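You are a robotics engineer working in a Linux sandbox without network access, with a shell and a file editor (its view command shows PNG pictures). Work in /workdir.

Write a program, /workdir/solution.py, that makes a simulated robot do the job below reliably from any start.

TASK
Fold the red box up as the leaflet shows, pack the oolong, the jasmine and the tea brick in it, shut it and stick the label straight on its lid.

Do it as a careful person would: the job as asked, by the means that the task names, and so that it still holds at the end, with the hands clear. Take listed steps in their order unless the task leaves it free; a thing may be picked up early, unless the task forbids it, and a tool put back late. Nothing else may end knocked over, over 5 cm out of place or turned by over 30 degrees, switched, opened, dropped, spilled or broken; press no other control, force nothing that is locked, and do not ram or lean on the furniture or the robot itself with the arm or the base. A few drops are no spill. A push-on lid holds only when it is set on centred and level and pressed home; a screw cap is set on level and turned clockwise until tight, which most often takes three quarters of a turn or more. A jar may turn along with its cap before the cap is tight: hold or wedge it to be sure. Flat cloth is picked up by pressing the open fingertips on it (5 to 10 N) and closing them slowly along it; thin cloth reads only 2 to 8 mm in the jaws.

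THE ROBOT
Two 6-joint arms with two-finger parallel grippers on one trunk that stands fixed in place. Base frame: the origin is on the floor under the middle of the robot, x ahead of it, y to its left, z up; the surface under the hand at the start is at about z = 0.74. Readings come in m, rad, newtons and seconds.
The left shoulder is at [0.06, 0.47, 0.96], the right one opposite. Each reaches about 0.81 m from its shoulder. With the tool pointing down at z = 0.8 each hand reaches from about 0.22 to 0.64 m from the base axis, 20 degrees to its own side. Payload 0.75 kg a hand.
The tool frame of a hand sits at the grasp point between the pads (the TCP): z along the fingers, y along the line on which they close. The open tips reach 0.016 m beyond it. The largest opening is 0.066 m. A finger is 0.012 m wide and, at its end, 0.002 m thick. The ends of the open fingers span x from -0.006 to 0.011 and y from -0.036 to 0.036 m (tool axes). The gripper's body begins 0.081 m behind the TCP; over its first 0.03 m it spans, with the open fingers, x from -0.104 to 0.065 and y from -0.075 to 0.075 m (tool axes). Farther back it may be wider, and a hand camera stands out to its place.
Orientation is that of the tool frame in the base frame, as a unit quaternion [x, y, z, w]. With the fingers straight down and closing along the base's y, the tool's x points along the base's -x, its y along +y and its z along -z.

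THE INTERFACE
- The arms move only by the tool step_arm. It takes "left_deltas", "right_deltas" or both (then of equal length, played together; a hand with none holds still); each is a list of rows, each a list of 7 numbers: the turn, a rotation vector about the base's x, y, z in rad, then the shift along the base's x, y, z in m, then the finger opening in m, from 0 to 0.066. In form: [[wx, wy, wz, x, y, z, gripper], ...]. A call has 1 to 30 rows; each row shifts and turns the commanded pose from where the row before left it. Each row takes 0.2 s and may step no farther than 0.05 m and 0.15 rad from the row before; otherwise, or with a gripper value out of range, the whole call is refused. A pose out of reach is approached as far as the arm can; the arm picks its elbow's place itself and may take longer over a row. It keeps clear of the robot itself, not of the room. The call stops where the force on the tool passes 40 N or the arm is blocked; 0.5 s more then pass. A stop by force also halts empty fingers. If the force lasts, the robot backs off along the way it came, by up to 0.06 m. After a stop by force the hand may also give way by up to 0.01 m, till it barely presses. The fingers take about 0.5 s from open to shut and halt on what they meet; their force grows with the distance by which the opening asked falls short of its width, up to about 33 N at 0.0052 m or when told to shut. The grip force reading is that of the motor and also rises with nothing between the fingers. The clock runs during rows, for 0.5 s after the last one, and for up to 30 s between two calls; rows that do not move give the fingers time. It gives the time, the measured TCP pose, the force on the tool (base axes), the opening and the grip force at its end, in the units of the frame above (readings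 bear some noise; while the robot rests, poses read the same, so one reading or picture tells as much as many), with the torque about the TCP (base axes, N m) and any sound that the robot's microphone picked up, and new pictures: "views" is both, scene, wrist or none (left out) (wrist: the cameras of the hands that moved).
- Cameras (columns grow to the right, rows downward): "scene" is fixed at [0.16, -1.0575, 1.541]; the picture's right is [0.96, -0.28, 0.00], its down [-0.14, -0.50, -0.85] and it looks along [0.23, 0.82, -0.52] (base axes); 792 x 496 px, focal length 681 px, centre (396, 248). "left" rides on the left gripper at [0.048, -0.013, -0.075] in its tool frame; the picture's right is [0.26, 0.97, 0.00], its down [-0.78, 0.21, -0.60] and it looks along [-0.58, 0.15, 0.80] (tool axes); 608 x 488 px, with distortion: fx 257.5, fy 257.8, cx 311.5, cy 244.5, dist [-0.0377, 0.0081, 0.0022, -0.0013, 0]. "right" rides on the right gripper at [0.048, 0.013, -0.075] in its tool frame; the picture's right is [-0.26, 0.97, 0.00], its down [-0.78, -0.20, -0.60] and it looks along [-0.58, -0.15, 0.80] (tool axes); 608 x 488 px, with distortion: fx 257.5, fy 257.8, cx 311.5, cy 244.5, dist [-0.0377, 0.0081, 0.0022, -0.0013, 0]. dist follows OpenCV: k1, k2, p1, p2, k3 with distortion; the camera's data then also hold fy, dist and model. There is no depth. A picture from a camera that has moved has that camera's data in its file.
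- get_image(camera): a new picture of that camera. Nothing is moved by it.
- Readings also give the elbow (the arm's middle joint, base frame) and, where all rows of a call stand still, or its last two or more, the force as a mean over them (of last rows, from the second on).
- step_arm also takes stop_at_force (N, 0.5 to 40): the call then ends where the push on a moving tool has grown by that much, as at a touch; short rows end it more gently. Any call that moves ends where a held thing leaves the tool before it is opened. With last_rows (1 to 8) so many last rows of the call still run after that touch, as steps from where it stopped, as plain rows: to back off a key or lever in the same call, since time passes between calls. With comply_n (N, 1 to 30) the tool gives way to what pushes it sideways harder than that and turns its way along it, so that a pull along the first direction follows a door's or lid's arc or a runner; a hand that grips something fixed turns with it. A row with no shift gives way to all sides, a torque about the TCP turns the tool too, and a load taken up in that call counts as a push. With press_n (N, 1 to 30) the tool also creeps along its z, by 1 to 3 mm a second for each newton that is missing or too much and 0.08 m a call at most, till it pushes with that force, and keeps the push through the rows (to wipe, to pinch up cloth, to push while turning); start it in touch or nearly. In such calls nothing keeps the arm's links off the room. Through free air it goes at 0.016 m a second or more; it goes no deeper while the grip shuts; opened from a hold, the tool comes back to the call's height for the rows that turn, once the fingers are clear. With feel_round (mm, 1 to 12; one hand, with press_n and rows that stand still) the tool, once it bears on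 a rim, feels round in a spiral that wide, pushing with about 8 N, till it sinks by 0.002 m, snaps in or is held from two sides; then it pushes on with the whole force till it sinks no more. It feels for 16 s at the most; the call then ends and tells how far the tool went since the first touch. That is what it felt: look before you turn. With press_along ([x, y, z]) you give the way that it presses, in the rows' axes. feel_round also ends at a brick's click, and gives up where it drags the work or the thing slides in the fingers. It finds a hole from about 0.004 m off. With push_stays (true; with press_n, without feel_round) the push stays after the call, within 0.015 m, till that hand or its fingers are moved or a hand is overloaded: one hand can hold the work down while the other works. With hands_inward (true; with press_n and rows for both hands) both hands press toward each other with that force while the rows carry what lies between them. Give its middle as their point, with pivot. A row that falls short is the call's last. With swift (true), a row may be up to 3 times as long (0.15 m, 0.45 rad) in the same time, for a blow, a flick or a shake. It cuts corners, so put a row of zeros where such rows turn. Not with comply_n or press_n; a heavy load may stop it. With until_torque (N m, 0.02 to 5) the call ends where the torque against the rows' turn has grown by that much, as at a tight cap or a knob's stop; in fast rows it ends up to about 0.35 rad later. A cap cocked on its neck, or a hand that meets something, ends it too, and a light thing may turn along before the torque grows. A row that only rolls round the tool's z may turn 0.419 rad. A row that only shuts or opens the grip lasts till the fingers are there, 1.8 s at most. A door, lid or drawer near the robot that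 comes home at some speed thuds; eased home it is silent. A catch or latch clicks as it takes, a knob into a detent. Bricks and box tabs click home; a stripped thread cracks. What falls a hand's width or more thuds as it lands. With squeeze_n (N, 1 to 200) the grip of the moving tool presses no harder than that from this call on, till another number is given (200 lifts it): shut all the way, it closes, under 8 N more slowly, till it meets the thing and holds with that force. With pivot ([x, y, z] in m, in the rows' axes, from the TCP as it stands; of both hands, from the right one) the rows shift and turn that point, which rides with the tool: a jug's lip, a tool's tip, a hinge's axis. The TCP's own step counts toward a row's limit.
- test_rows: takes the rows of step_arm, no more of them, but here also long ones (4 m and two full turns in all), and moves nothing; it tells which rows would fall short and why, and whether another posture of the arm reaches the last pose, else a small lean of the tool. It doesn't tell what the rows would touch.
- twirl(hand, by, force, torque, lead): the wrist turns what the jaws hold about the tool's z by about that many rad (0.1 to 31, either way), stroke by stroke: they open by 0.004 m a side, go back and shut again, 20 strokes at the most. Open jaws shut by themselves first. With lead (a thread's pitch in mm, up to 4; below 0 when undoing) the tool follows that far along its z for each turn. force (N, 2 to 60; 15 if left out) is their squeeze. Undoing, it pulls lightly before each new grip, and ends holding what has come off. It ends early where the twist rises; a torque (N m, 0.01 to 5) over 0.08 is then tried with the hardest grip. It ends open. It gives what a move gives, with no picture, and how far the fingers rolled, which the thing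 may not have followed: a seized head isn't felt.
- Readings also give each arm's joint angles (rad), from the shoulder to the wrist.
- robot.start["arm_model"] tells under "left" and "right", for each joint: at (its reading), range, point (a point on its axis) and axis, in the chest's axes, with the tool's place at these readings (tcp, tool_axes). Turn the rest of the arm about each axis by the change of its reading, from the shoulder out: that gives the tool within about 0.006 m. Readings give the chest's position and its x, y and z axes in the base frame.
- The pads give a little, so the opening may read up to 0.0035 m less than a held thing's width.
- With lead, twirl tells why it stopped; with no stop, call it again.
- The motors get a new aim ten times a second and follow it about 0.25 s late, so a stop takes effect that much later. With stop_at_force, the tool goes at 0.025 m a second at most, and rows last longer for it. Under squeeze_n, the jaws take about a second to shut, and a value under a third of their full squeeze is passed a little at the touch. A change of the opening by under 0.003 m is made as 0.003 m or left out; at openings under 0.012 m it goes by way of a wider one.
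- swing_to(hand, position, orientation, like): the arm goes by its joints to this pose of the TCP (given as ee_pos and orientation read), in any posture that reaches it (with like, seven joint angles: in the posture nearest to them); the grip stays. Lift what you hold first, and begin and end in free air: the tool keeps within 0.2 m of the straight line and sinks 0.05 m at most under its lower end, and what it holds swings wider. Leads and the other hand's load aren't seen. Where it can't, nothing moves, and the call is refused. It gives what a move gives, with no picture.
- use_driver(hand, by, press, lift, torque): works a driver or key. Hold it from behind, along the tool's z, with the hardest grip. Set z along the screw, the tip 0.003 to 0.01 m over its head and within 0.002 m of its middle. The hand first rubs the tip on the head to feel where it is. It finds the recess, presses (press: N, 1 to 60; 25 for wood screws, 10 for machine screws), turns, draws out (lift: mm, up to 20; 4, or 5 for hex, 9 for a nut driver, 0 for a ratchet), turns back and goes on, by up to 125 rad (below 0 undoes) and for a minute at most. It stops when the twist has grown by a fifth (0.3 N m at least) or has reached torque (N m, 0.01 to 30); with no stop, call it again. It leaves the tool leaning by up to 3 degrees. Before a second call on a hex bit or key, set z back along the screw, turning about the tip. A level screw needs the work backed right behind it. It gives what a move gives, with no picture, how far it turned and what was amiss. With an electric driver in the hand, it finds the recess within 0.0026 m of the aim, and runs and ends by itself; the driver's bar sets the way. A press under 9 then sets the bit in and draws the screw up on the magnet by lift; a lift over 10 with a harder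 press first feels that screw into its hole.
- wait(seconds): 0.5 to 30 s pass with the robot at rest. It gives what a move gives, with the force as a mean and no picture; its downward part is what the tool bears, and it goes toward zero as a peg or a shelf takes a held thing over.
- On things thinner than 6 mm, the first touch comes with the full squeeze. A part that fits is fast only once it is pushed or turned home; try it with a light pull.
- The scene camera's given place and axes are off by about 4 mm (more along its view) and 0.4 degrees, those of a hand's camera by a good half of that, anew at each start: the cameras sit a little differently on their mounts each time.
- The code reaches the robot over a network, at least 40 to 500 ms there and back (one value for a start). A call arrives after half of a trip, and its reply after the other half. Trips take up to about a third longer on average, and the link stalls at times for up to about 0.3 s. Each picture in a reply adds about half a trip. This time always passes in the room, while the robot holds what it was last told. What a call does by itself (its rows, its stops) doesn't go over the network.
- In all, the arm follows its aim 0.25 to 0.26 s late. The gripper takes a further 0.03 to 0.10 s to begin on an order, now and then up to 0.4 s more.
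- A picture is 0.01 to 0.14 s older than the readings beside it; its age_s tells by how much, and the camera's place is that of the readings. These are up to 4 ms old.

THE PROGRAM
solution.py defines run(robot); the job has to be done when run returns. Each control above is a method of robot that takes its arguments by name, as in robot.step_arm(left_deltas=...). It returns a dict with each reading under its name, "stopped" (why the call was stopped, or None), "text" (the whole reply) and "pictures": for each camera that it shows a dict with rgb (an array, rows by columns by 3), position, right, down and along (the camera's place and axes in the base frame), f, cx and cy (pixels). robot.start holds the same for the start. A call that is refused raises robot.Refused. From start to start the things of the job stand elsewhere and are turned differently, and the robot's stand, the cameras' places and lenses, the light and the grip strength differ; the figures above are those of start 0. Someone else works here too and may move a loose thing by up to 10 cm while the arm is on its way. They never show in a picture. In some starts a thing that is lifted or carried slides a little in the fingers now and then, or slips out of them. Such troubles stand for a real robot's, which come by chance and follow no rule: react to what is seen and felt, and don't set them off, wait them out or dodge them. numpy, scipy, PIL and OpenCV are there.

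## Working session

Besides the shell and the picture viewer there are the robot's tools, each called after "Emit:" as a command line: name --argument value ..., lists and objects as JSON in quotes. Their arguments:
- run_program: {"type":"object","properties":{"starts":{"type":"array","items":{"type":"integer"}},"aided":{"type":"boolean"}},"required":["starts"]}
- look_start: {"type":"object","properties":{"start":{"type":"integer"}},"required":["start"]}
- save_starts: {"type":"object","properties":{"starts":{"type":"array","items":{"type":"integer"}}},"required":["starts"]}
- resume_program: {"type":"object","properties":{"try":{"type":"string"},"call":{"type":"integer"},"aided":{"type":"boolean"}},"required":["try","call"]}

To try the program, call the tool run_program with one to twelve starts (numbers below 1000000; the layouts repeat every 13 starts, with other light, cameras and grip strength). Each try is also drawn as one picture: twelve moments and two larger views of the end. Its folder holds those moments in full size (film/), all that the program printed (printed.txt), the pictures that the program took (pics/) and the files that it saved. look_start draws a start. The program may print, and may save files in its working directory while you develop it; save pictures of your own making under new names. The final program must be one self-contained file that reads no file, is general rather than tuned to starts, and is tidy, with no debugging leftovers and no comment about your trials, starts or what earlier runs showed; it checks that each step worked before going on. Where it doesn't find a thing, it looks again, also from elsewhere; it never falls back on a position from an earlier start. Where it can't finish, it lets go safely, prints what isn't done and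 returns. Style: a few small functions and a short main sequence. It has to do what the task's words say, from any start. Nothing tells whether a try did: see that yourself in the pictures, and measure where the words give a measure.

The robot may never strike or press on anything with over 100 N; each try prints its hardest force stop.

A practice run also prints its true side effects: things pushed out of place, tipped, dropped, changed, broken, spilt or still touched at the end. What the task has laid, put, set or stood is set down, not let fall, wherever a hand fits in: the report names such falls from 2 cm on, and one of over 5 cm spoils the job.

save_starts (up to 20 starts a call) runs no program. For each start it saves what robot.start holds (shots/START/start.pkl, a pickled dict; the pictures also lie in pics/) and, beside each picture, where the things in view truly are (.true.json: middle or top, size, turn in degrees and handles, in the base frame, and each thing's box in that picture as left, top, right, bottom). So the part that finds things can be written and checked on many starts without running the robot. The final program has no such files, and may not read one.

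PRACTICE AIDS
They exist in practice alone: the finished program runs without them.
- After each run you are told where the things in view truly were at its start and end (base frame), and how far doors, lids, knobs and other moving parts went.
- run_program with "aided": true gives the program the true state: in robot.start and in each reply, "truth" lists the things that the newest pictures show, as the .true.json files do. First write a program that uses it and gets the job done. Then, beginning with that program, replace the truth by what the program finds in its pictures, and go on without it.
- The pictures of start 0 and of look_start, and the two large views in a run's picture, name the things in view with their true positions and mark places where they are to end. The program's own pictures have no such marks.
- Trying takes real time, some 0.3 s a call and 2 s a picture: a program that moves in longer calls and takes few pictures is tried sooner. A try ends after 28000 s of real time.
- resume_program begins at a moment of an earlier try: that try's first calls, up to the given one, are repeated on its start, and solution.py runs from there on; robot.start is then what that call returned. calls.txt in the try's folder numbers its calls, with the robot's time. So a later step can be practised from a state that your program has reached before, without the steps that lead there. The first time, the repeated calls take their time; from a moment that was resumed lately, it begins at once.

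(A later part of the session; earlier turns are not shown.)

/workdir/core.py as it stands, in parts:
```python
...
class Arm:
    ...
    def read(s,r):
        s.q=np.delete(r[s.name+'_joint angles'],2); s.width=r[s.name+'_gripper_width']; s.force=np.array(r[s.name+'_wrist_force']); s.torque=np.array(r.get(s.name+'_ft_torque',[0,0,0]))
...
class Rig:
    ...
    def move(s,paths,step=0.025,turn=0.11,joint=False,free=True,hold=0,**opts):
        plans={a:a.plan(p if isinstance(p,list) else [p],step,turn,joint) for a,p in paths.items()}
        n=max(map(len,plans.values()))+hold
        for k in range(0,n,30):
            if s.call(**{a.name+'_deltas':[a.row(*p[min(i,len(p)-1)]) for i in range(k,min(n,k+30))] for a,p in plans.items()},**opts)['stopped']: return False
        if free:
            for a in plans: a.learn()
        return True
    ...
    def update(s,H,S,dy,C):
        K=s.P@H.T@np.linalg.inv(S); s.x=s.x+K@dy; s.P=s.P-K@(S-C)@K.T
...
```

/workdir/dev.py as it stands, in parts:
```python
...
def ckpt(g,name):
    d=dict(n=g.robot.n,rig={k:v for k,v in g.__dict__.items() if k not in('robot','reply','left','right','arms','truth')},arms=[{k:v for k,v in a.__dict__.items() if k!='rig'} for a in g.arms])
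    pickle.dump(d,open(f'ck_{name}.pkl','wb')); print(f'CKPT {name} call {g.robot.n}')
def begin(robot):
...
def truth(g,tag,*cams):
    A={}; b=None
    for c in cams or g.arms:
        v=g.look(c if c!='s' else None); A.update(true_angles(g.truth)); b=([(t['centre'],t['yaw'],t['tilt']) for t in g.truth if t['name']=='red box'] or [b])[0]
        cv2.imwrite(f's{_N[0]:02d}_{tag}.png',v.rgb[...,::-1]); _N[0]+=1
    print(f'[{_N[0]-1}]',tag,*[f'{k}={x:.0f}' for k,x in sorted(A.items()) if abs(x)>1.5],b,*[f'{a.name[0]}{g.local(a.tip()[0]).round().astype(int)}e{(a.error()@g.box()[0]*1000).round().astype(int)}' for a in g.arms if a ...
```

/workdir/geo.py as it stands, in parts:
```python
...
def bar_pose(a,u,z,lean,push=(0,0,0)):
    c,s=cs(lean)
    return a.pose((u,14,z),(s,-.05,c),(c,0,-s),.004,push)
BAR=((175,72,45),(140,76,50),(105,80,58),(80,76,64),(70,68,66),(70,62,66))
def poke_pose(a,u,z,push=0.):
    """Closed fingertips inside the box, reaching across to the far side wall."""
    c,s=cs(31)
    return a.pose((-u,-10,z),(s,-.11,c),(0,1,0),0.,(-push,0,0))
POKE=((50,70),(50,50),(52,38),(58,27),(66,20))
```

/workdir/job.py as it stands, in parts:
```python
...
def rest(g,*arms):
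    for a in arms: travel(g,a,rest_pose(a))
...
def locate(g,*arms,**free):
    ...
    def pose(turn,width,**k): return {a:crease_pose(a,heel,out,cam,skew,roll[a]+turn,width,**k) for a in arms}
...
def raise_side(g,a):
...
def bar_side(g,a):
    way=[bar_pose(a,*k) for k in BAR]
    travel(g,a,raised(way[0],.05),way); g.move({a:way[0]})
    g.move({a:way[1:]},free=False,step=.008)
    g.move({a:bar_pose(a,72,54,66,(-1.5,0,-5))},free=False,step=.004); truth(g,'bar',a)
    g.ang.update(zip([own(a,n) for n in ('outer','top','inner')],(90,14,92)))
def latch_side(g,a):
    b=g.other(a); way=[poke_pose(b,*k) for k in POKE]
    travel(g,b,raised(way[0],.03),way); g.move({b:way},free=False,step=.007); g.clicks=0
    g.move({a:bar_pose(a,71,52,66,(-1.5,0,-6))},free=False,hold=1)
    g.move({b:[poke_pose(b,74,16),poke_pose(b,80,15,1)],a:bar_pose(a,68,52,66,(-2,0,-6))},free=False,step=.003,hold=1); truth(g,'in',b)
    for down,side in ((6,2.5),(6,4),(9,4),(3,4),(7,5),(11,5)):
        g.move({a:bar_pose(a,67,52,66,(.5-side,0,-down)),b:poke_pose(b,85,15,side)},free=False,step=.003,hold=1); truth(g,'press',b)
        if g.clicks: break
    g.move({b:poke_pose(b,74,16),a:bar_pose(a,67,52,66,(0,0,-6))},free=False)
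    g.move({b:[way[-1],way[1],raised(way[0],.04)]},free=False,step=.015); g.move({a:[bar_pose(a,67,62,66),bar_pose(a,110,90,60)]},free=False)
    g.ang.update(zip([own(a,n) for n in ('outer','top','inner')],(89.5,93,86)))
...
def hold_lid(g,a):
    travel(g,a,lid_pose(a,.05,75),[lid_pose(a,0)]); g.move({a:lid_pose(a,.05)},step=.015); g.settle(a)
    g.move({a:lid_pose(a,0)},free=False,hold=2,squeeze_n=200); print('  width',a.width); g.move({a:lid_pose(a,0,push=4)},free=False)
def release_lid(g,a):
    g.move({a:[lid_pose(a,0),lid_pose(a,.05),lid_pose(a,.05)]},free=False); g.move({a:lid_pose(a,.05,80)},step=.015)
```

```bash
cd /workdir; cat vis.py room.py dev.py mk.sh e.py chk.py mont.py
```

```text
# ---------------------------------------------------------------- the blank
CARD=0.0026
def _mirror(poly): return [(-u,v) for u,v in poly][::-1]
def _sym(half): return half+_mirror(half)
def _flip(poly): return [(u,-v) for u,v in poly][::-1]
_EAR=[(90,54.5),(135,54.5),(138.5,58),(138.5,85),(114,100),(90,101)]
_SIDE={'outer':('base',93.3,[(93.3,-52.7),(144.3,-52.7),(144.3,52.7),(93.3,52.7)]),
       'top':('outer',144.3,[(144.3,-49.7),(151,-49.5),(151,49.5),(144.3,49.7)]),
       'inner':('top',151,[(151,-49.5),(201,-46.5),(201,46.5),(151,49.5)]),
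       'bear':('back',90,_EAR),'fear':('front',90,_flip(_EAR)),
       'wing':('lid',82.5,[(82.5,105),(94,109.5),(108,121.5),(118,135),(126,150),(126,184),(82.5,198)])}
PANELS={'base':(None,None,None,_sym([(93.3,-51.5),(93.3,51.5)])),
        'front':('base',(0,-51.5),(-1,0,0),_sym([(0,-92),(7.8,-95.2),(11,-103),(90,-103),(90,-51.5)])),
        'back':('base',(0,51.5),(1,0,0),_sym([(90,51.5),(90,102.1)])),
        'lid':('back',(0,102.1),(1,0,0),_sym([(82.5,102.1),(82.5,202)])),
        'tuck':('lid',(0,202),(1,0,0),_sym([(78.5,202),(78.5,229.5),(76,239),(69,246.5),(58.5,249.5)]))}
for _n,(_p,_u,_poly) in _SIDE.items():
    for _s,_k in ((1,'R'),(-1,'L')):
        PANELS[_n+_k]=(_p+_k if _p in _SIDE else _p,(_s*_u,0),(0,-_s,0),_poly if _s>0 else _mirror(_poly))
def panel_poses(ang):
    T={}
    for n,(par,piv,axis,_) in PANELS.items():
        if par is None: T[n]=(np.eye(3),np.zeros(3)); continue
        Rp,tp=T[par]; a=np.radians(ang.get(n,0.)); R=rx(a*axis[0]) if axis[0] else ry(a*axis[1]); c=np.array([*piv,0])/1000
        T[n]=(Rp@R,tp+Rp@(c-R@c))
    return T
def _samples(step=4.):
    S=[]
    for k,(n,(_,_,_,poly)) in enumerate(PANELS.items()):
        P=np.array(poly,float)
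        for a,b in zip(P,np.roll(P,-1,0)):
            L=np.linalg.norm(b-a)
            if L<3: continue
            m=max(1,int(L/step)); t=(b-a)/L
            for f in (np.arange(m)+.5)/m: S.append([k,*((a+f*(b-a))/1000),*t])
    return np.array(S)
SAMPLES=_samples(); SK=SAMPLES[:,0].astype(int)
def model_points(ang):
    T=panel_poses(ang); Rs=np.array([T[n][0] for n in PANELS])[SK]; ts=np.array([T[n][1] for n in PANELS])[SK]
    return ts+np.einsum('nij,nj->ni',Rs[:,:,:2],SAMPLES[:,1:3]),np.einsum('nij,nj->ni',Rs[:,:,:2],SAMPLES[:,3:5]),Rs[:,:,2]
class View:
    def __init__(s,pic):
        s.rgb=np.asarray(pic['rgb']); s.p=np.array(pic['position'],float)
        U,_,Vt=np.linalg.svd(np.array([pic['right'],pic['down'],pic['along']]).T); s.R=U@Vt
        s.f=np.array([pic['f'],pic.get('fy',pic['f'])]); s.c=np.array([pic['cx'],pic['cy']])-0.5; s.dist=pic.get('dist',[0]*5)
        s.h,s.w=s.rgb.shape[:2]
        im=cv2.GaussianBlur(s.rgb.astype(np.float32),(0,0),0.8); s.im=im
        r,g,b=np.moveaxis(im+6,2,0)
        s.redness=np.log(r/g)-0.35*np.log(g/b)
        s.bright=im.max(2); s.hidden=np.zeros((s.h,s.w),np.uint8)
    def classify(s):
        kind=np.where(s.redness>0.43,1.,np.where(s.bright>70,-1.,0.))*(s.bright>42)*(s.hidden==0)
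        s.kind=cv2.resize(kind.astype(np.float32),(s.w//4,s.h//4),interpolation=cv2.INTER_AREA)
    def pix(s,Q):
        z=np.maximum(Q[...,2],0.005); x=Q[...,0]/z; y=Q[...,1]/z; k1,k2,p1,p2,_=s.dist
        r=np.minimum(x*x+y*y,4.); g=1+k1*r+k2*r*r
        cx,cy=np.clip(x,-2,2),np.clip(y,-2,2)
        return np.stack([x*g+2*p1*cx*cy+p2*(r+2*cx*cx),y*g+p1*(r+2*cy*cy)+2*p2*cx*cy],-1)*s.f+s.c
    def project(s,P): return s.pix((np.asarray(P)-s.p)@s.R)
    def rays(s,px):
        px=np.asarray(px,float).reshape(-1,2); t=(px-s.c)/s.f; x=t.copy()
        for _ in range(6): x+=t-(s.pix(np.c_[x,np.ones(len(x))])-s.c)/s.f
        return np.c_[x,np.ones(len(x))]@s.R.T
    def on_plane(s,px,z):
        d=s.rays(px); return s.p+d*((z-s.p[2])/d[:,2])[:,None]
def sample(img,px):
    return cv2.remap(img,px[...,0].astype(np.float32),px[...,1].astype(np.float32),cv2.INTER_LINEAR,borderMode=cv2.BORDER_REPLICATE)
def silhouette(view,Q,N):
    m=np.zeros((view.h,view.w),np.uint8)
    for side in (-1,0,1):
        q=Q+side*N*CARD/2; px=np.clip(view.pix(q)*8,-1e5,1e5).astype(np.int32)
        for k in range(len(PANELS)):
            a=px[(SK==k)&(q[:,2]>0.01)]
            if len(a)>2: cv2.fillPoly(m,[a],1,shift=3)
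    return m
def edge_matches(view,A,o,ang,reach):
    P,T,N=model_points(ang); Q,T,N=P@A.T+o,T@A.T,N@A.T
    px=view.pix(Q); t=view.pix(Q+T*1e-3)-px; t/=np.linalg.norm(t,axis=1)[:,None]+1e-9
    n=np.c_[t[:,1],-t[:,0]]
    n*=-np.sign(((view.pix(Q+np.cross(N,T)*1e-3)-px)*n).sum(1))[:,None]
    side=np.sign(((view.pix(Q+N*1e-3)-px)*n).sum(1))
    px=view.pix(Q+side[:,None]*N*CARD/2)
    i=np.flatnonzero((Q[:,2]>0.02)&(px>3).all(1)&(px<[view.w-4,view.h-4]).all(1))
    if len(i): i=i[sample(silhouette(view,Q,N).astype(np.float32),px[i,None]+n[i,None]*np.array([2.2,3.5,5.])[:,None]).max(1)<0.3]
    if len(i)==0: return i,side[i],n[i],px[i]
    d=np.arange(-reach-4,reach+4.1,1.); line=px[i,None]+n[i,None]*d[:,None]
    red=sample(view.redness,line)
    lit=(sample(view.bright,line)>42)&(sample(view.hidden,line)==0)&(line>0).all(2)&(line<[view.w-1,view.h-1]).all(2)
    a,b=red[:,:-8],red[:,8:]; slope=np.maximum(red[:,3:-5]-red[:,5:-3],0)
    good=(np.maximum(a,red[:,2:-6])>0.5)&(np.minimum(b,red[:,6:-2])<0.36)&(a>0.36)&lit[:,:-8]&lit[:,8:]
    score=np.where(good,slope/(1+(d[4:-4]/reach)**2),0)
    j=score.argmax(1); found=score.max(1)>0.04
    w=np.where(np.abs(np.arange(score.shape[1])-j[:,None])<=2,slope**2,0)+1e-12
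    off=(w*d[4:-4]).sum(1)/w.sum(1)
    i,off=i[found],off[found]
    return i,side[i],n[i],px[i]+n[i]*off[:,None]
def fit_box(view,A0,o0,S,ang,free):
    """Box pose in the camera's axes and the free fold angles, from the red outline."""
    names=list(free); x=np.zeros(6+len(names)); prior=np.zeros((len(x),len(x)))
    prior[:6,:6]=np.linalg.inv(S); prior[6:,6:]=np.diag([free[n]**-2. for n in names]); eps=np.r_[[1e-5]*6,[1e-3]*len(names)]
    def state(x):
        D=expm(x[:3])
        return D@A0,D@o0+x[3:6],{**ang,**{n:ang.get(n,0)+x[6+k] for k,n in enumerate(names)}}
    for reach in (36,28,20,14,10,7,5,4,3):
        i,side,n,tgt=edge_matches(view,*state(x),reach)
        if len(i)<12: return None
        def res(x):
            A,o,a=state(x); P,_,N=model_points(a)
            return ((view.pix((P[i]+side[:,None]*N[i]*CARD/2)@A.T+o)-tgt)*n).sum(1)
        r0=res(x); J=np.stack([(res(x+d)-r0)/e for e,d in zip(eps,np.diag(eps))],1); dx=np.zeros(len(x))
        for it in range(5):
            c=max(0.8,reach/(2+it)); w=1/(1+((r0+J@dx)/c)**2)**2/(c*c*8)
            H=J.T@(J*w[:,None])+prior; dx=-np.linalg.solve(H,J.T@(w*r0)+prior@x)
        x=x+dx; r=r0+J@dx
    A,o,a=state(x); cov=np.linalg.inv(H)
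    return dict(A=A,o=o,ang=a,n=int((np.abs(r)<1.5).sum()),rms=float(np.sqrt(np.mean(np.minimum(r*r,4)))),cov=cov,x=x,sd={n:cov[6+k,6+k]**.5 for k,n in enumerate(names)})
def _corners(poly,step=20.):
    P=np.array(poly,float)
    return np.vstack([np.linspace(a,b,int(np.linalg.norm(b-a)/step)+1,endpoint=False) for a,b in zip(P,np.roll(P,-1,0))])/1000
CORNERS={n:_corners(p[3]) for n,p in PANELS.items()}
def cover(view,A,o,poses):
    """The box as this view would show it, at a quarter of the picture's size."""
    m=np.zeros(view.kind.shape,np.uint8)
    Q=np.vstack([CORNERS[n]@R[:,:2].T+t for n,(R,t) in poses.items()])@A.T+o
    px=np.clip((view.pix(Q)-1.5)*2,-1e5,1e5).astype(np.int32); k=0
    for C in CORNERS.values():
        a=px[k:k+len(C)][Q[k:k+len(C),2]>0.01]; k+=len(C)
        if len(a)>2: cv2.fillPoly(m,[a],1,shift=3)
    return m
# ---------------------------------------------------------------- keeping clear
def grid(lo,hi,step):
    return np.stack(np.meshgrid(*[np.linspace(a,b,int((b-a)/step)+2 if b>a else 1) for a,b in zip(lo,hi)],indexing='ij'),-1).reshape(-1,len(lo))
def _sheet(poly):
    P=np.array(poly,np.float32); inner=[p for p in grid(P.min(0),P.max(0),16) if cv2.pointPolygonTest(P,tuple(map(float,p)),True)>4]
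    return np.vstack([_corners(poly,8.),np.reshape(inner,(-1,2))/1000])
SHEETS={n:_sheet(p[3]) for n,p in PANELS.items()}
CUBE=grid((-1,-1,-1),(1,1,1),3)
def hand_parts(side,width):
    """Middles and half sizes of the blocks that enclose a hand, in its tool axes; the fingers come last."""
    h=width*500
    B=[(-22,22,-75,75,-105,-81),(-28,28,-32,32,-215,-105),(-104,-22,-22,22,-135,-84),(22,65,-13*side-14,-13*side+14,-98,-70)]
    for x0,x1,t,z0,z1 in ((-20,20,34,-81,-55),(-16,17,26,-55,-30),(-12,15,17,-30,-9),(-7,12,10,-9,6),(-3,10,4,6,16)):
        B+=[(x0,x1,h,h+t,z0,z1),(x0,x1,-h-t,-h,z0,z1)]
    B=np.reshape(B,(-1,3,2))/1000
    return B.mean(2),np.ptp(B,axis=2)/2
def hand_points(a,q,width):
    p,R=a.tool(q); mid,half=hand_parts(a.side,width)
    return p+np.vstack([m+grid(-h,h,.022) for m,h in zip(mid,half)])@R.T
def box_points(g,ang,skip=()):
    Rb,tb=g.box()
    P=[SHEETS[n]@R[:,:2].T+t for n,(R,t) in panel_poses(ang).items() if n not in skip and (R[2,2]<.999 or t[2]>.002)]
    return np.vstack([np.zeros((0,3)),*P])@Rb.T+tb
def gaps(a,q,width,points):
    """How far each block of the hand stays from the points, the table and the robot's own platform."""
    p,R=a.tool(q); mid,half=hand_parts(a.side,width)
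    L=(points-p)@R; L=L[(np.abs(L+[.02,0,.1])<[.15,.14,.18]).all(1)]
    C=p+(mid[:,None]+half[:,None]*CUBE)@R.T
    d=np.minimum(C[...,2]-TABLE,np.maximum(C[...,0]-.17,C[...,2]-.84)).min(1)
    if len(L): d=np.minimum(d,np.linalg.norm(np.maximum(np.abs(L[:,None]-mid)-half,0),axis=2).min(0))
    return np.minimum(d,.06)
def obstacles(g,a):
    b=g.other(a)
    return np.vstack([box_points(g,g.ang),hand_points(b,b.q,b.width),*g.fixed.values()])
def flipped(q): return np.r_[q[:3],wrap(q[3]+np.pi),-q[4],wrap(q[5]+np.pi)]
def turns_over(qa,qb): return qa[4]*qb[4]<0 or (min(abs(qa[4]),abs(qb[4]))<.25 and abs(qa[3]-qb[3])>.5)
def route(g,a,goal,width):
    """The shortest chain of joint moves to goal, by way of raised poses, that keeps clear of everything."""
    points=obstacles(g,a); width=max(width,a.grip)
    def gap(q): return gaps(a,q,width,points).min()-a.load
    nodes=[a.aim,goal]
    for q in (a.aim,goal):
        p,R=a.tip(q); home=unit([.06-p[0],.47*a.side-p[1],0])
        nodes+=[a.solve(p+d,R,q) for d in (UP*.05,UP*.12,-R[:,2]*.07,UP*.08+home*.08,UP*.16+home*.12)]
    nodes+=[np.array([q0,-.1,1.5,0,q4,0]) for q0 in (.4,.8) for q4 in (1.2,.5,-.5)]
    nodes+=[np.r_[.6,-.1,1.4,q[3:]] for q in (a.aim,goal)]
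    nodes=[q for q in nodes if q is not None]; room=[gap(q) for q in nodes]
    def free(i,j):
        qa,qb=nodes[i],nodes[j]; n=int(np.abs(qb-qa)@[30,30,20,10,12,6])+2
        want=.04 if turns_over(qa,qb) else .022
        return all(gap(qa+(qb-qa)*k/n)>min(want,room[i]+.002*k,room[j]+.002*(n-k))-.004 for k in range(1,n))
    N=np.array(nodes); cost=np.abs(N[:,None]-N)@[3,3,2,1,1,.5]+.3
    cost[:,[k>1 and d<.022 for k,d in enumerate(room)]]=np.inf; known=set()
    while True:
        length,before=dijkstra(np.where(np.isfinite(cost),cost,0),indices=0,return_predecessors=True)
        if np.isinf(length[1]): raise Failed(f'the {a.name} hand finds no free way')
        chain=[1]
        while chain[0]: chain.insert(0,before[chain[0]])
        for step in zip(chain,chain[1:]):
            if step not in known and not free(*step): cost[step]=np.inf; break
            known.add(step)
        else: return [nodes[k] for k in chain[1:]]
def travel(g,a,pose,then=()):
    """Through free air to a pose, in a posture from which the hand can go on to the poses in then."""
    goal=a.posture([pose,*then]); width=a.grip if pose[2] is None else pose[2]; way=[]
    def run():
        if way and not g.move({a:[(*a.tip(q),width,np.zeros(3),q) for q in way]},step=.045,turn=.14,joint=True): raise Failed(f'the {a.name} hand met something on its way')
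        way.clear()
    for q in route(g,a,goal,width):
        if turns_over(way[-1] if way else a.aim,q): run(); a.swing(q)
        else: way.append(q)
    if not way and abs(a.grip-width)>.002: way.append(goal)
    run()
def ease(qs):
    """Degrees that the joints keep from their limits, a straight elbow and a straight wrist."""
    d=np.degrees(qs)
    return min(d[:,2].min()-40,np.abs(d[:,4]).min()-10,(np.degrees(HI)-d)[:,[1,2,4]].min()*1.5,(d-np.degrees(LO))[:,4].min()*1.5,172-np.abs(d[:,[3,5]]).max())
def merit(a,poses,points):
    """The least margin, in mm or degrees, with which the hand can go through the poses."""
    options=a.postures(poses)
    if not options: return -50.
    qs=max(options,key=ease); q=qs[0]; least=ease(qs)
    for pose in poses:
        q=a.solve(*pose[:2],q); d=gaps(a,q,pose[2] or 0,points)*1000
        least=min(least,d[:4].min()-4,d[4:-4].min()+8,d[-4:].min()+14)
    return least
NAMES={'front wall':'front','back wall':'back','lid':'lid','tuck flap':'tuck'}
for _w,_k in (('left','L'),('right','R')):
    NAMES.update({f'{_w} front ear':'fear'+_k,f'{_w} back ear':'bear'+_k,f'{_w} outer wall':'outer'+_k,f'{_w} wall top':'top'+_k,f'{_w} inner wall':'inner'+_k,f'{_w} lid wing':'wing'+_k})
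def true_angles(T): return {NAMES[t['name'][8:]]:t['now'] for t in T or [] if 'now' in t}
def true_box(T):
    b=[t for t in T or [] if t['name']=='red box']
    return np.array([*b[0]['centre'][:2],np.radians(b[0]['yaw'])]) if b else None
_N=[0]
def overlay(view,A,o,ang):
    im=view.rgb[...,::-1].copy(); Q=model_points(ang)[0]@A.T+o
    for p,z in zip(view.pix(Q),Q[:,2]):
        if z>0.01 and np.abs(p).max()<5000: cv2.circle(im,tuple(np.round(p).astype(int).tolist()),0,(255,255,0),-1)
    return im
def snap(g,tag,arm=None,save=True):
    v=g.look(arm); A=true_angles(g.truth); b=[t for t in g.truth or [] if t['name']=='red box']
    print(f'[{_N[0]}] {tag}:',' '.join(f'{k}={a:.0f}' for k,a in sorted(A.items()) if abs(a)>1.5),(b[0]['centre'],b[0]['yaw'],b[0]['tilt']) if b else '',
          ' '.join(f'{a.name[0]}{g.local(a.tip()[0]).round().astype(int)}e{(a.error()@g.box()[0]*1000).round().astype(int)}' for a in g.arms if a.tip()[0][2]<0.95))
    if save: cv2.imwrite(f's{_N[0]:02d}_{tag}.png',v.rgb[...,::-1]); _N[0]+=1
    return v
def calibrate(g):
    L,R=g.arms
    for a in g.arms: g.fit_fingers(g.look(a,g.robot.start['pictures'][a.name]))
    for k,(x,y,z,fw,inw,roll) in enumerate([(.30,.14,.92,0,.1,.3),(.36,.13,.86,.2,.5,1.5),(.24,.13,.85,.6,.1,.5),(.40,.15,.86,-.4,.4,1.3),(.34,.2,.85,.1,.9,2.2)]):
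        c=g.at(0,0)
        g.move({a:(np.array([x+c[0]-.36,y*a.side+c[1],z]),frame([fw,-a.side*inw,-1],[-np.cos(roll),a.side*np.sin(roll),0])) for a in g.arms},step=.04,joint=True)
        for a in g.arms:
            v=g.look(a); f=g.track(v); None
    f=g.track(g.look())

class Counter:
    def __init__(s,robot): s._r=robot; s.n=0; s.start=robot.start; s.Refused=robot.Refused
    def __getattr__(s,k):
        f=getattr(s._r,k)
        def call(**a):
            s.n+=1; return f(**a)
        return call
def ckpt(g,name):
    d=dict(n=g.robot.n,rig={k:v for k,v in g.__dict__.items() if k not in('robot','reply','left','right','arms','truth')},arms=[{k:v for k,v in a.__dict__.items() if k!='rig'} for a in g.arms])
    pickle.dump(d,open(f'ck_{name}.pkl','wb')); print(f'CKPT {name} call {g.robot.n}')
def begin(robot):
    g=Rig.__new__(Rig); robot=Counter(robot)
    if RESUME:
        d=pickle.loads(RESUME); g.__dict__.update(d['rig']); g.robot=robot; g.reply=robot.start; robot.n=d['n']
        g.left,g.right=g.arms=tuple(Arm.__new__(Arm) for _ in range(2))
        for a,s in zip(g.arms,d['arms']): a.__dict__.update(s); a.rig=g
        return g
    g.__init__(robot)
    g.x[36:]=true_box(robot.start['truth']); g.P[36:,36:]=np.diag([.001,.001,.01])**2
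    calibrate(g); true_things(g); ckpt(g,'cal')
    return g
SIZE={'oolong':(.046,.046,.036),'jasmine':(.046,.046,.036),'tea brick':(.076,.032,.022)}
def block(xy,yaw,lo,hi): return grid(lo,hi,.015)@rz(yaw).T+[xy[0],xy[1],TABLE]
def put_down(g,name,xy,yaw):
    g.things[name]=np.r_[xy[:2],yaw]; l,w,h=SIZE[name]; g.fixed[name]=block(xy,yaw,(-l/2,-w/2,h/2),(l/2,w/2,h))
def true_things(g):
    g.things={}
    for t in g.robot.start['truth']:
        if t['name'] in SIZE: put_down(g,t['name'],t['centre'],np.radians(t['yaw']))
        if t['name']=='label':
            g.label=np.r_[t['centre'][:2],np.radians(t['yaw'])]
            g.fixed['dispenser']=np.vstack([block(t['centre'],np.radians(t['yaw']),(-.055,.015,.02),(.055,.15,.085)),block(t['centre'],np.radians(t['yaw']),(-.037,-.023,.075),(.037,.023,.075))])
def truth(g,tag,*cams):
    A={}; b=None
    for c in cams or g.arms:
        v=g.look(c if c!='s' else None); A.update(true_angles(g.truth)); b=([(t['centre'],t['yaw'],t['tilt']) for t in g.truth if t['name']=='red box'] or [b])[0]
        cv2.imwrite(f's{_N[0]:02d}_{tag}.png',v.rgb[...,::-1]); _N[0]+=1
    print(f'[{_N[0]-1}]',tag,*[f'{k}={x:.0f}' for k,x in sorted(A.items()) if abs(x)>1.5],b,*[f'{a.name[0]}{g.local(a.tip()[0]).round().astype(int)}e{(a.error()@g.box()[0]*1000).round().astype(int)}' for a in g.arms if a.tip()[0][2]<0.86]); return A
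# mk.sh X.py [checkpoint.pkl]
cat core.py vis.py room.py dev.py geo.py job.py > solution.py
python3 -c "
import sys,pickle
f=sys.argv[1] if len(sys.argv)>1 else None
print('RESUME='+(repr(open(f,'rb').read()) if f else 'None'))
if f: print('resume at call',pickle.load(open(f,'rb'))['n'],file=sys.stderr)" $2 >> solution.py
cat $1 >> solution.py
def run(robot):
    g=begin(robot); L,R=g.arms
    g.ang.update(outerR=89.5,topR=93,innerR=86,front=88.5,back=88.5); rest(g,L,R); locate(g,L,R,innerL=5)
    fold_side(g,L); rest(g,L,R); locate(g,L,R,lid=5); ckpt(g,'sides')
for _f in ('core','vis','room','dev','geo','job'): exec(open(f'/workdir/{_f}.py').read())
PART=['rail','motor','d405','cam']+[f'f{k}{s}' for k in (4,3,2,1,0) for s in '+-']
class Fake:
    start={s+k:v for s in('left','right') for k,v in(('_joint angles',[.9,.2,0,1.3,0,1.6,.9]),('_gripper_width',.066),('_wrist_force',[0,0,0]))}
def rig(cx=.38,cy=0,yaw=-90):
    g=Rig(Fake); g.x[36:]=[cx,cy,np.radians(yaw)]; return g
def joints(qs):
    d=np.degrees(qs)
    return min(d[:,2].min()-42,np.abs(d[:,4]).min()-12,(np.degrees(HI)-d)[:,[1,2,4]].min()*1.5,(d-np.degrees(LO))[:,4].min()*1.5,170-np.abs(d[:,[3,5]]).max())
def assess(g,a,way,extra=None,show=False,fing=8,floor=0):
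    """way: list of (pose,ang,skip). Returns the worst margin (mm or deg)."""
    opts=a.postures([w[0] for w in way])
    if not opts:
        if show: print('NO WAY',[None if (q:=a.solve(*w[0][:2])) is None else np.degrees(q).round().astype(int).tolist() for w in way])
        return -60-10*sum(a.solve(*w[0][:2]) is None for w in way)
    qs=max(opts,key=joints); m=joints(qs); q=qs[0]; soft=[m]
    for pose,ang,skip in way:
        q=min(qs,key=lambda k:np.linalg.norm(a.tip(k)[0]-pose[0])+np.abs(a.tip(k)[1]-pose[1]).sum()*.1) if show else a.solve(*pose[:2],q)
        w=pose[2] or 0; E=np.zeros((0,3)) if extra is None else extra
        d=gaps(a,q,w,np.vstack([box_points(g,ang,skip),E]))*1000; d[4:]+=fing; d[-4:]+=fing
        if skip: d[:4]=np.minimum(d[:4],gaps(a,q,w,box_points(g,ang))[:4]*1000)
        p,R=a.tool(q); mid,half=hand_parts(a.side,w); low=((p+(mid[:4,None]+half[:4,None]*CUBE)@R.T)[...,2].min()-TABLE)*1000
        soft+=[d.min(),low-floor]
        if show: print(' ',{k:round(v) for k,v in ang.items() if k in show},np.degrees(q).round().astype(int),'low %d'%low,*[f'{PART[k]}:{d[k]:.0f}' for k in np.argsort(d)[:3] if d[k]<30])
    if show: print('  joints',round(m))
    soft=np.array(soft); return -3*np.log(np.exp(-soft/3).sum())
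def optimise(fun,x0,sd,n=250,seed=0):
    r=np.random.default_rng(seed); x=np.array(x0,float); b=fun(x); sd=np.array(sd,float)
    for k in range(n):
        y=x+sd*r.normal(size=len(x))*(1-.85*k/n)*(r.random(len(x))<.45); c=fun(y)
        if c>b: x,b=y,c
    return round(b,1),x.round()
import cv2,sys,numpy as np
def mont(files,out,cols=3,scale=1.0,labels=None):
    ims=[cv2.imread(f) if isinstance(f,str) else f for f in files]
    ims=[cv2.resize(i,None,fx=scale,fy=scale,interpolation=cv2.INTER_AREA if scale<1 else cv2.INTER_CUBIC) for i in ims]
    h=max(i.shape[0] for i in ims); w=max(i.shape[1] for i in ims)
    rows=(len(ims)+cols-1)//cols
    M=np.zeros((rows*h,cols*w,3),np.uint8)
    for k,i in enumerate(ims):
        M[k//cols*h:k//cols*h+i.shape[0],k%cols*w:k%cols*w+i.shape[1]]=i
        t=labels[k] if labels else (files[k][-22:] if isinstance(files[k],str) else str(k))
        cv2.putText(M,t,(k%cols*w+4,k//cols*h+14),0,0.45,(0,255,255),1)
    cv2.imwrite(out,M)
if __name__=='__main__':
    mont(sys.argv[4:],sys.argv[1],int(sys.argv[2]),float(sys.argv[3]))
```

```bash
cd /workdir; cut -c1-260 runs/045_start7/printed.txt | head -120; ls runs/045_start7
```

```text
    327 l F[ 6.8  7.9 -2.3] T[ 14.9 -18.3   6. ] w66.0 g0.0 p[-206.5  -59.5  160.5] e[-1.5  0.5  0.5] r[-0.2 -0.1 -0.2]
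    328 r F[ 7.3 -5.4 -1.5] T[ 8.9 22.5 -4. ] w66.0 g0.0 p[205.7 -62.5 159.3] e[ 0.7 -2.5 -0.7] r[-0.9  0.2 -0.2]
   locate 0.85 [(205, 1.0), (141, 1.1)] innerL=22/19 [ 0.3  1.5 11.8]
    331 r F[0.1 1.6 2.4] T[-6.1 13.  24. ] w50.0 g0.1 p[134.4  52.9 123.7] e[0.2 0.9 0.4] r[0.1 0.1 0.1]
    332 r F[ 6.  -6.8  3.6] T[-5.1  9.  26. ] w50.0 g0.0 p[67.2 54.2 90. ] e[-0.8  2.2  2. ] r[-0.   0.1 -0.5]
    333 r F[-0.5  0.4  3.4] T[  6.1 -13.  -25. ] w50.0 g0.1 p[68.9 51.7 85.4] e[ 0.9 -0.3 -2.6] r[ 0.5 -0.4  0.1]
    334 r F[-0.1 -2.6 -5.4] T[  8.1 -11.  -25. ] w50.0 g0.0 p[66.4 51.6 88.9] e[-1.6 -0.4  0.9] r[-0.5  0.2  0.3]
    335 r F[-5.8  9.4 -6.3] T[-6.1  9.  23. ] w50.0 g0.0 p[68.3 50.7 86.4] e[ 0.3 -1.3 -1.6] r[-0.1 -0.2  0.2]
    336 r F[-3.7  6.8 -1.5] T[-14.1  18.9  11. ] w1.8 g32.9 p[68.5 51.5 86.1] e[ 0.5 -0.5 -1.9] r[-0.2 -0.1 -0.2]
  width 0.0018
    337 r F[-4.5  2.7  9.5] T[-12.4  72.9  -2. ] w1.9 g32.9 p[69.2 48.9 85.6] e[ 1.2 -3.1 -2.4] r[ 0.7 -0.8  0.9]
    338 l F[1.5 2.6 4.8] T[-25.1  11.9   3. ] w47.1 g0.0 p[-185.8  -23.    56.4] e[-0.6 -1.  -2. ] r[-0.2  0.4  0.4]
   see [(42, 1.4)] innerL=24/19 [-0.1  2.  -5.3]
    340 l F[2.6 1.4 4.1] T[-19.1  18.9  -2. ] w47.1 g0.1 p[-185.5  -24.1   12.5] e[ 0.1 -2.5 -1.9] r[-0.3  0.4 -0.6]
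    341 l F[ 4.4  3.9 -5.2] T[-22.1  10.9  -4. ] w47.1 g0.0 p[-185.3  -21.    14.4] e[ 0.3  0.5 -0. ] r[ 0.2 -0.2  0.6]
    342 l F[-8.5 -5.8  5.8] T[ 17.1 -17.9   7. ] w12.9 g1.5 p[-151.1  -17.4   31.1] e[-1.5  4.1  1.5] r[ 0.4 -0.2  0.6]
[0] caught bearL=89 fearL=88 innerL=61 innerR=86 outerR=89 topL=11 topR=93 ([0.38, 0.022, 0.741], -89.0, 0) l[-151  -17   31]e[-2  4  2] r[74 53 86]e[ 7  1 -2]
    344 l F[10.6  8.4 -0.2] T[-25.   -8.1   6. ] w2.0 g32.9 p[-150.   -19.2   33. ] e[4.4 2.4 3.9] r[ 0.5 -0.8  0.8]
  width 0.002
    345 l F[-11.8  -4.5   1.4] T[ -7.9 -12.   16. ] w1.9 g33.6 p[-91.9 -17.7  86.7] e[-4.4  3.9  0.8] r[ 0.2 -0.1  0.8]
[1] raised fearL=88 innerL=26 innerR=86 outerL=80 outerR=90 topR=93 ([0.378, 0.024, 0.741], -89.0, 0) l[-92 -18  87]e[-4  4  1] r[72 52 86]e[ 5 -1 -2]
    348 l F[ 9.6  9.1 -5.1] T[-7.  8. 19.] w1.9 g32.6 p[-125.9  -20.6   77.7] e[ 0.1  1.4 -0.6] r[0.1 0.  0.8]
    349 l F[ 5.2  6.2 -4. ] T[  6.1 -13.    1. ] w49.7 g0.0 p[-126.4  -20.7   79. ] e[-0.4  1.3  0.7] r[ 0.2 -0.  -0.1]
    350 l F[-0.9  0.1 -5. ] T[ 19.1 -16.9   0. ] w49.7 g0.0 p[-125.5  -18.4  126.6] e[0.5 3.6 3.2] r[ 0.6 -0.4  0. ]
[2] let back=91 bearR=89 innerL=32 innerR=86 outerR=90 topR=93 ([0.377, 0.024, 0.742], -88.0, 0) r[72 51 86]e[ 4 -1 -2]
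    352 l F[0.6 1.5 3. ] T[-12.   -5.1 -19. ] w3.5 g0.1 p[-172.6   13.8  122.7] e[ 2.4 -0.2  0.7] r[-0.  -0.6 -0.4]
    353 l F[0.9 1.5 3.4] T[ -9.9 -14.1 -23. ] w3.5 g0.1 p[-175.3   13.6   73.5] e[-0.3 -0.4  1.5] r[-0.3  0.   0. ]
    354 l F[-2.  -6.4  8.8] T[ 2.9 16.  16. ] w3.5 g0.0 p[-68.8  18.8  67.5] e[1.2 4.8 5.5] r[ 0.9 -0.7  0.8]
    355 l F[ 0.  -1.7 14.6] T[ -0.8 -30.   10. ] w3.2 g0.1 p[-68.2  11.5  56.6] e[ 3.8 -2.5  2.6] r[ 1.2  0.5 -1.1]
[3] bar bearL=90 fearL=89 innerL=110 innerR=86 outerL=69 topL=10 topR=93 ([0.377, 0.024, 0.741], -89.0, 0) l[-68  12  57]e[ 4 -2  3] r[72 51 86]e[ 4 -2 -2]
    357 r F[-0.3  0.3 -4.2] T[ 12.1 -23.9 -11. ] w49.6 g0.1 p[67.9 52.7 91.1] e[-0.1  0.7  3.1] r[ 0.3  0.1 -0.3]
    358 r F[-5.3  8.  -5.5] T[  6.1 -10.  -21. ] w49.6 g0.1 p[138.   50.1 124.1] e[-0.7 -1.9 -1.4] r[ 0.2 -0.2  0.3]
    359 r F[10.5 -6.4  1.3] T[-21.9 -18.1   5. ] w0.0 g25.5 p[-47.7 -10.7  99.7] e[ 2.3 -0.7 -0.3] r[ 0.1 -0.2  0.2]
    360 r F[15.7 -7.5  5.2] T[ 12.9  28.1 -12. ] w0.0 g25.3 p[-65.   -7.1  21.3] e[1.  2.9 1.3] r[ 0.2  0.1 -0. ]
    361 l F[-1.5 -5.4 15.4] T[ -4.8 -44.   -2. ] w3.5 g0.0 p[-66.3  10.9  54.6] e[ 4.7 -3.1  2.6] r[ 1.6  0.8 -1.6]
    362 l F[-12.6  -4.1  16. ] T[-11.9 -12.1 -19. ] w3.6 g0.4 p[-68.6  15.8  52.6] e[-0.6  1.8  0.6] r[ 1.3  1.1 -0.6] r F[ 33.6 -12.6  10.3] T[ 34.5  88.2 -37. ] w0.0 g25.6 p[-73.5  -1.2  16.4] e[6.5 8.8 1.4] r[-0.2 -0.4 -1.2]
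[4] in back=91 bearL=90 fearL=88 front=89 innerL=114 outerL=70 topL=6 ([0.376, 0.04, 0.741], -92.0, 0) l[-69  16  53]e[-1  2  1] r[-74  -1  16]e[6 9 1]
STOPPED stopped in row 3 (right hand): the force on the tool passed its limit at 40 N (the readings are from after the stop) (hand on the other arm); the commanded pose is now the measured one
    364 l F[-1.5 -1.4 -0.5] T[4. 8. 5.] w3.3 g0.0 p[-72.9  20.2  52.2] e[0. 0. 0.] r[0. 0. 0.] r F[-9.1  5.1 -1.7] T[ -7.9 -23.   13. ] w0.0 g0.0 p[-73.9   1.8  12. ] e[0. 0. 0.] r[0. 0. 0.]
[5] press back=91 bearL=90 fearL=89 front=89 innerL=114 outerL=71 topL=7 ([0.381, 0.045, 0.741], -92.0, 0) l[-73  20  52]e[0 0 0] r[-74   2  12]e[0 0 0]
STOPPED stopped in row 7 (right hand): the force on the tool passed its limit at 40 N (the readings are from after the stop) (hand on the other arm); the commanded pose is now the measured one
    366 l F[-0.4 -2.3  1.6] T[4. 9. 6.] w3.0 g0.2 p[-70.7  15.   52.3] e[0. 0. 0.] r[0. 0. 0.] r F[ 8.  -5.2  1.9] T[24.9 21.1 -7. ] w0.0 g0.0 p[-78.7  -4.9  12.9] e[0. 0. 0.] r[0. 0. 0.]
[6] press back=91 bearL=89 fearL=88 front=89 innerL=113 outerL=71 topL=7 ([0.379, 0.045, 0.741], -92.0, 0) l[-71  15  52]e[0 0 0] r[-79  -5  13]e[0 0 0]
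    368 l F[-11.9   6.8  21.8] T[-21.   -6.1 -26. ] w3.1 g0.0 p[-71.8  14.   51.6] e[-4.8  0.  -0.4] r[ 1.1  1.7 -0.6] r F[24.8 -1.3  0.9] T[-35.3  47.8 -24. ] w0.0 g0.1 p[-80.7  -5.5  13.4] e[ 4.3  4.5 -1.6] r[-1.4  0.5 -2.3]
[7] press back=91 bearL=89 fearL=88 front=89 innerL=114 outerL=71 topL=7 ([0.378, 0.046, 0.742], -92.0, 0) l[-72  14  52]e[-5  0  0] r[-81  -5  13]e[ 4  5 -2]
    370 l F[-12.7  -0.9  -0.3] T[  2.1 -17.  -33. ] w3.2 g0.0 p[-66.6  12.5  54.9] e[ 0.4 -1.5  2.9] r[ 1.7  0.9 -1.1] r F[15.  -4.4  3.4] T[ 8.9 26.  -6. ] w0.0 g0.0 p[-92.4 -21.1  16.1] e[ -7.4 -11.1   1.1] r[-1.   1.2 -0.6]
[8] press back=91 bearL=88 fearL=88 front=89 innerL=112 outerL=61 topL=7 ([0.37, 0.048, 0.741], -96.0, 0) l[-67  12  55]e[ 0 -2  3] r[-92 -21  16]e[ -7 -11   1]
    372 l F[-6.7  7.2 16.3] T[-27.    8.9 -20. ] w2.4 g0.0 p[-65.7  11.   52.9] e[ 1.3 -3.   0.9] r[ 1.1  1.  -0.9] r F[ 9.9 -0.7 -1.5] T[  9.9  21.1 -17. ] w0.0 g0.2 p[-96.5 -25.5  18.5] e[-11.5 -15.5   3.5] r[-1.5  1.8 -0.2]
[9] press back=91 bearL=90 fearL=89 front=89 innerL=113 outerL=60 topL=7 ([0.367, 0.049, 0.741], -97.0, 0) l[-66  11  53]e[ 1 -3  1] r[-96 -25  19]e[-11 -15   4]
    374 l F[-3.4  9.6 21.4] T[-42.8 -34.2 -16. ] w2.0 g0.0 p[-66.   10.5  52.2] e[ 1.  -3.5  0.2] r[ 1.1  1.2 -1.1] r F[ 9.  -0.9 -1.9] T[  5.8  30.  -12. ] w0.0 g0.0 p[-96.7 -25.8  18.6] e[-11.7 -15.8   3.6] r[-1.5  1.9 -0.1]
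[10] press back=91 bearL=90 fearL=89 front=89 innerL=113 outerL=60 topL=7 ([0.366, 0.049, 0.741], -97.0, 0) l[-66  10  52]e[ 1 -4  0] r[-97 -26  19]e[-12 -16   4]
    376 l F[6.4 4.3 3.6] T[-8.2 31.  12. ] w3.5 g0.3 p[-66.4  10.3  52.9] e[ 0.6 -3.7  0.9] r[ 1.7  1.4 -1.4] r F[-14.2   7.9  -5.3] T[ -6.9 -15.    2. ] w0.0 g0.0 p[-73.2 -13.4   9.4] e[ 0.8 -3.4 -6.6] r[ 0.  -0.3  0.5]
    377 r F[-0.4 -0.2 -6.2] T[10.9 25.1 -8. ] w0.0 g0.0 p[-48.2 -10.1 105.9] e[ 1.8 -0.1 -4.1] r[-0.2 -0.1 -0.4]
    378 l F[ 4.1  7.2 -7.2] T[ -4.9 -25.   -2. ] w3.5 g0.0 p[-110.4    9.6   87.2] e[-0.4 -4.4 -2.8] r[ 0.1  0.3 -0.1]
    379 l F[-0.7 -0.1 -5.9] T[ 20.1 -17.9   7. ] w66.0 g0.0 p[-205.   -63.8  160.2] e[-0.  -3.8  0.2] r[-0.3 -0.3 -0.3]
    380 r F[-8.3  6.8 -2.3] T[13.9 23.1  1. ] w66.0 g0.0 p[207.3 -61.6 158.5] e[ 2.3 -1.6 -1.5] r[-0.3 -0.1 -0. ]
   locate 0.78 [(152, 1.0), (117, 1.0)] lid=1/nan [0. 1. 3.]
CKPT sides call 382
calls.txt
ck_sides.pkl
film
film.png
o330l.png
o330r.png
o339.png
o382l.png
o382r.png
pics
printed.txt
s00_caught.png
s01_raised.png
s02_let.png
s03_bar.png
s04_in.png
s05_press.png
s06_press.png
s07_press.png
s08_press.png
s09_press.png
s10_press.png
solution.py
```

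```bash
cd /workdir; python3 mont.py v/a.png 2 0.8 runs/045_start7/s03_bar.png runs/045_start7/s04_in.png runs/045_start7/s02_let.png runs/045_start7/s01_raised.png; grep -n "bar\|\] in\|press" runs/04[34]_start7/printed.txt | cut -c1-260; ls runs/045_start7/film
```

```text
runs/043_start7/printed.txt:3:[0] in back=86 bearR=90 fearR=90 front=86 innerR=134 outerR=90 topR=23 ([0.375, 0.016, 0.741], -88.0, 0) l[ 89 -16  18]e[ 9 -6  3] r[64 11 54]e[-2 -3 -1]
runs/043_start7/printed.txt:5:[1] in back=86 bearR=90 fearR=90 front=86 innerR=133 outerR=90 topR=26 ([0.373, 0.014, 0.741], -87.0, 0) l[ 93 -21  18]e[ 11 -11   3] r[64 12 54]e[-1 -2 -1]
runs/043_start7/printed.txt:8:[2] press back=86 bearR=90 fearR=90 front=86 innerR=133 outerR=90 topR=28 ([0.373, 0.014, 0.741], -86.0, 0) l[ 94 -22  18]e[ 12 -12   3] r[63 13 54]e[-1 -1  2]
runs/043_start7/printed.txt:10:[3] press back=86 bearR=90 fearR=90 front=86 innerR=132 outerR=90 topR=29 wingR=2 ([0.372, 0.014, 0.741], -86.0, 0) l[ 94 -21  18]e[ 12 -11   3] r[63 13 53]e[-1 -1  1]
runs/043_start7/printed.txt:12:[4] press back=86 bearR=90 fearR=90 front=86 innerR=129 outerR=91 topR=38 wingR=5 ([0.365, 0.012, 0.741], -82.0, 0) l[103 -30  21]e[ 21 -20   6] r[62 10 53]e[-2 -4  1]
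runs/044_start7/printed.txt:4:[0] in back=86 bearR=90 fearL=88 front=86 innerR=122 outerR=90 topR=54 ([0.382, 0.034, 0.743], -93.0, 1) l[81 -9 14]e[ 1  1 -1] r[65 14 58]e[-3  0  6]
runs/044_start7/printed.txt:7:[1] in back=88 bearR=89 fearL=88 front=88 innerR=90 outerR=90 topR=90 ([0.382, 0.034, 0.746], -93.0, 3) l[ 83 -11  10]e[-2 -1 -5] r[66 15 55]e[-1  1  3]
runs/044_start7/printed.txt:10:[2] press back=88 bearR=89 fearL=88 front=88 innerR=89 outerR=90 topR=92 ([0.383, 0.033, 0.745], -93.0, 2) l[ 84 -11  11]e[-1 -1 -4] r[66 15 54]e[0 1 3]
runs/044_start7/printed.txt:12:[3] press back=88 bearR=89 fearL=88 front=88 innerR=85 outerR=90 topR=96 ([0.381, 0.032, 0.743], -93.0, 1) l[ 86 -13  11]e[ 1 -3 -4] r[66 13 54]e[ 0 -1  3]
runs/044_start7/printed.txt:14:[4] press back=88 bearR=89 fearL=88 front=88 innerR=85 outerR=90 topR=95 ([0.378, 0.03, 0.741], -91.0, 0) l[ 88 -15  12]e[ 3 -5 -3] r[66 12 54]e[ 0 -2  3]
00_613s.png
01_613s.png
02_646s.png
03_646s.png
04_646s.png
05_681s.png
06_681s.png
07_718s.png
08_718s.png
09_718s.png
10_742s.png
11_742s.png
```

View /workdir/v/a.png

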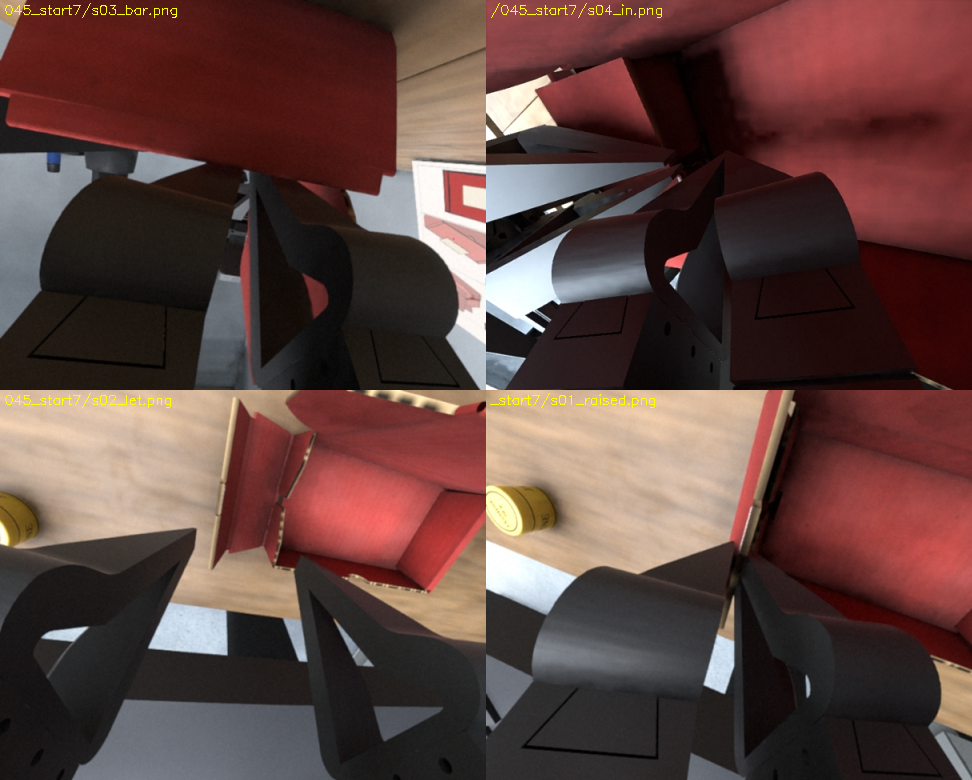

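```bash
cd /workdir
python3 - <<'E'
import re
s=open('geo.py').read()
s=s.replace("return a.pose((u,14,z),(s,-.05,c),(c,0,-s),.004,push)","return a.pose((u,17,z),(s,-.05,c),(c,0,-s),.004,push)")
s=s.replace("BAR=((175,72,45),(140,76,50),(105,80,58),(80,76,64),(70,68,66),(70,62,66))","BAR=((170,52,48),(135,54,54),(112,57,60),(97,60,65),(94,68,66),(84,69,66),(76,64,66))")
s=s.replace("return a.pose((-u,-10,z),(s,-.11,c),(0,1,0),0.,(-push,0,0))","return a.pose((-u,-14,z),(s,-.11,c),(0,1,0),0.,(-push,0,0))")
open('geo.py','w').write(s)
s=open('job.py').read()
s=s.replace("""    g.move({a:way[1:]},free=False,step=.008)
    g.move({a:bar_pose(a,72,54,66,(-1.5,0,-5))},free=False,step=.004); truth(g,'bar',a)
""","""    g.move({a:way[1:4]},free=False,step=.008); truth(g,'upright',a)
    g.move({a:way[4:]},free=False,step=.005); truth(g,'over',a)
    g.move({a:bar_pose(a,74,54,66,(-1.5,0,-5))},free=False,step=.004); truth(g,'bar',a)
""")
s=s.replace("bar_pose(a,71,52,66,(-1.5,0,-6))","bar_pose(a,73,52,66,(-1.5,0,-6))").replace("bar_pose(a,68,52,66,(-2,0,-6))","bar_pose(a,70,52,66,(-2,0,-6))").replace("bar_pose(a,67,","bar_pose(a,69,")
open('job.py','w').write(s)
E
cat > e.py <<'E'
def run(robot):
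    g=begin(robot); L,R=g.arms; g.loud=0
    g.ang.update(outerR=89.5,topR=93,innerR=86,front=88.5,back=88.5); rest(g,L,R); locate(g,L,R,innerL=5)
    hold_lid(g,R); raise_side(g,L); ckpt(g,'raisedL'); bar_side(g,L); release_lid(g,R); g.loud=1; latch_side(g,L); g.loud=0
    rest(g,L,R); locate(g,L,R,lid=5); truth(g,'end'); ckpt(g,'sides')
E
sh mk.sh e.py runs/044_start7/ck_off.pkl
```

```text
resume at call 326
```

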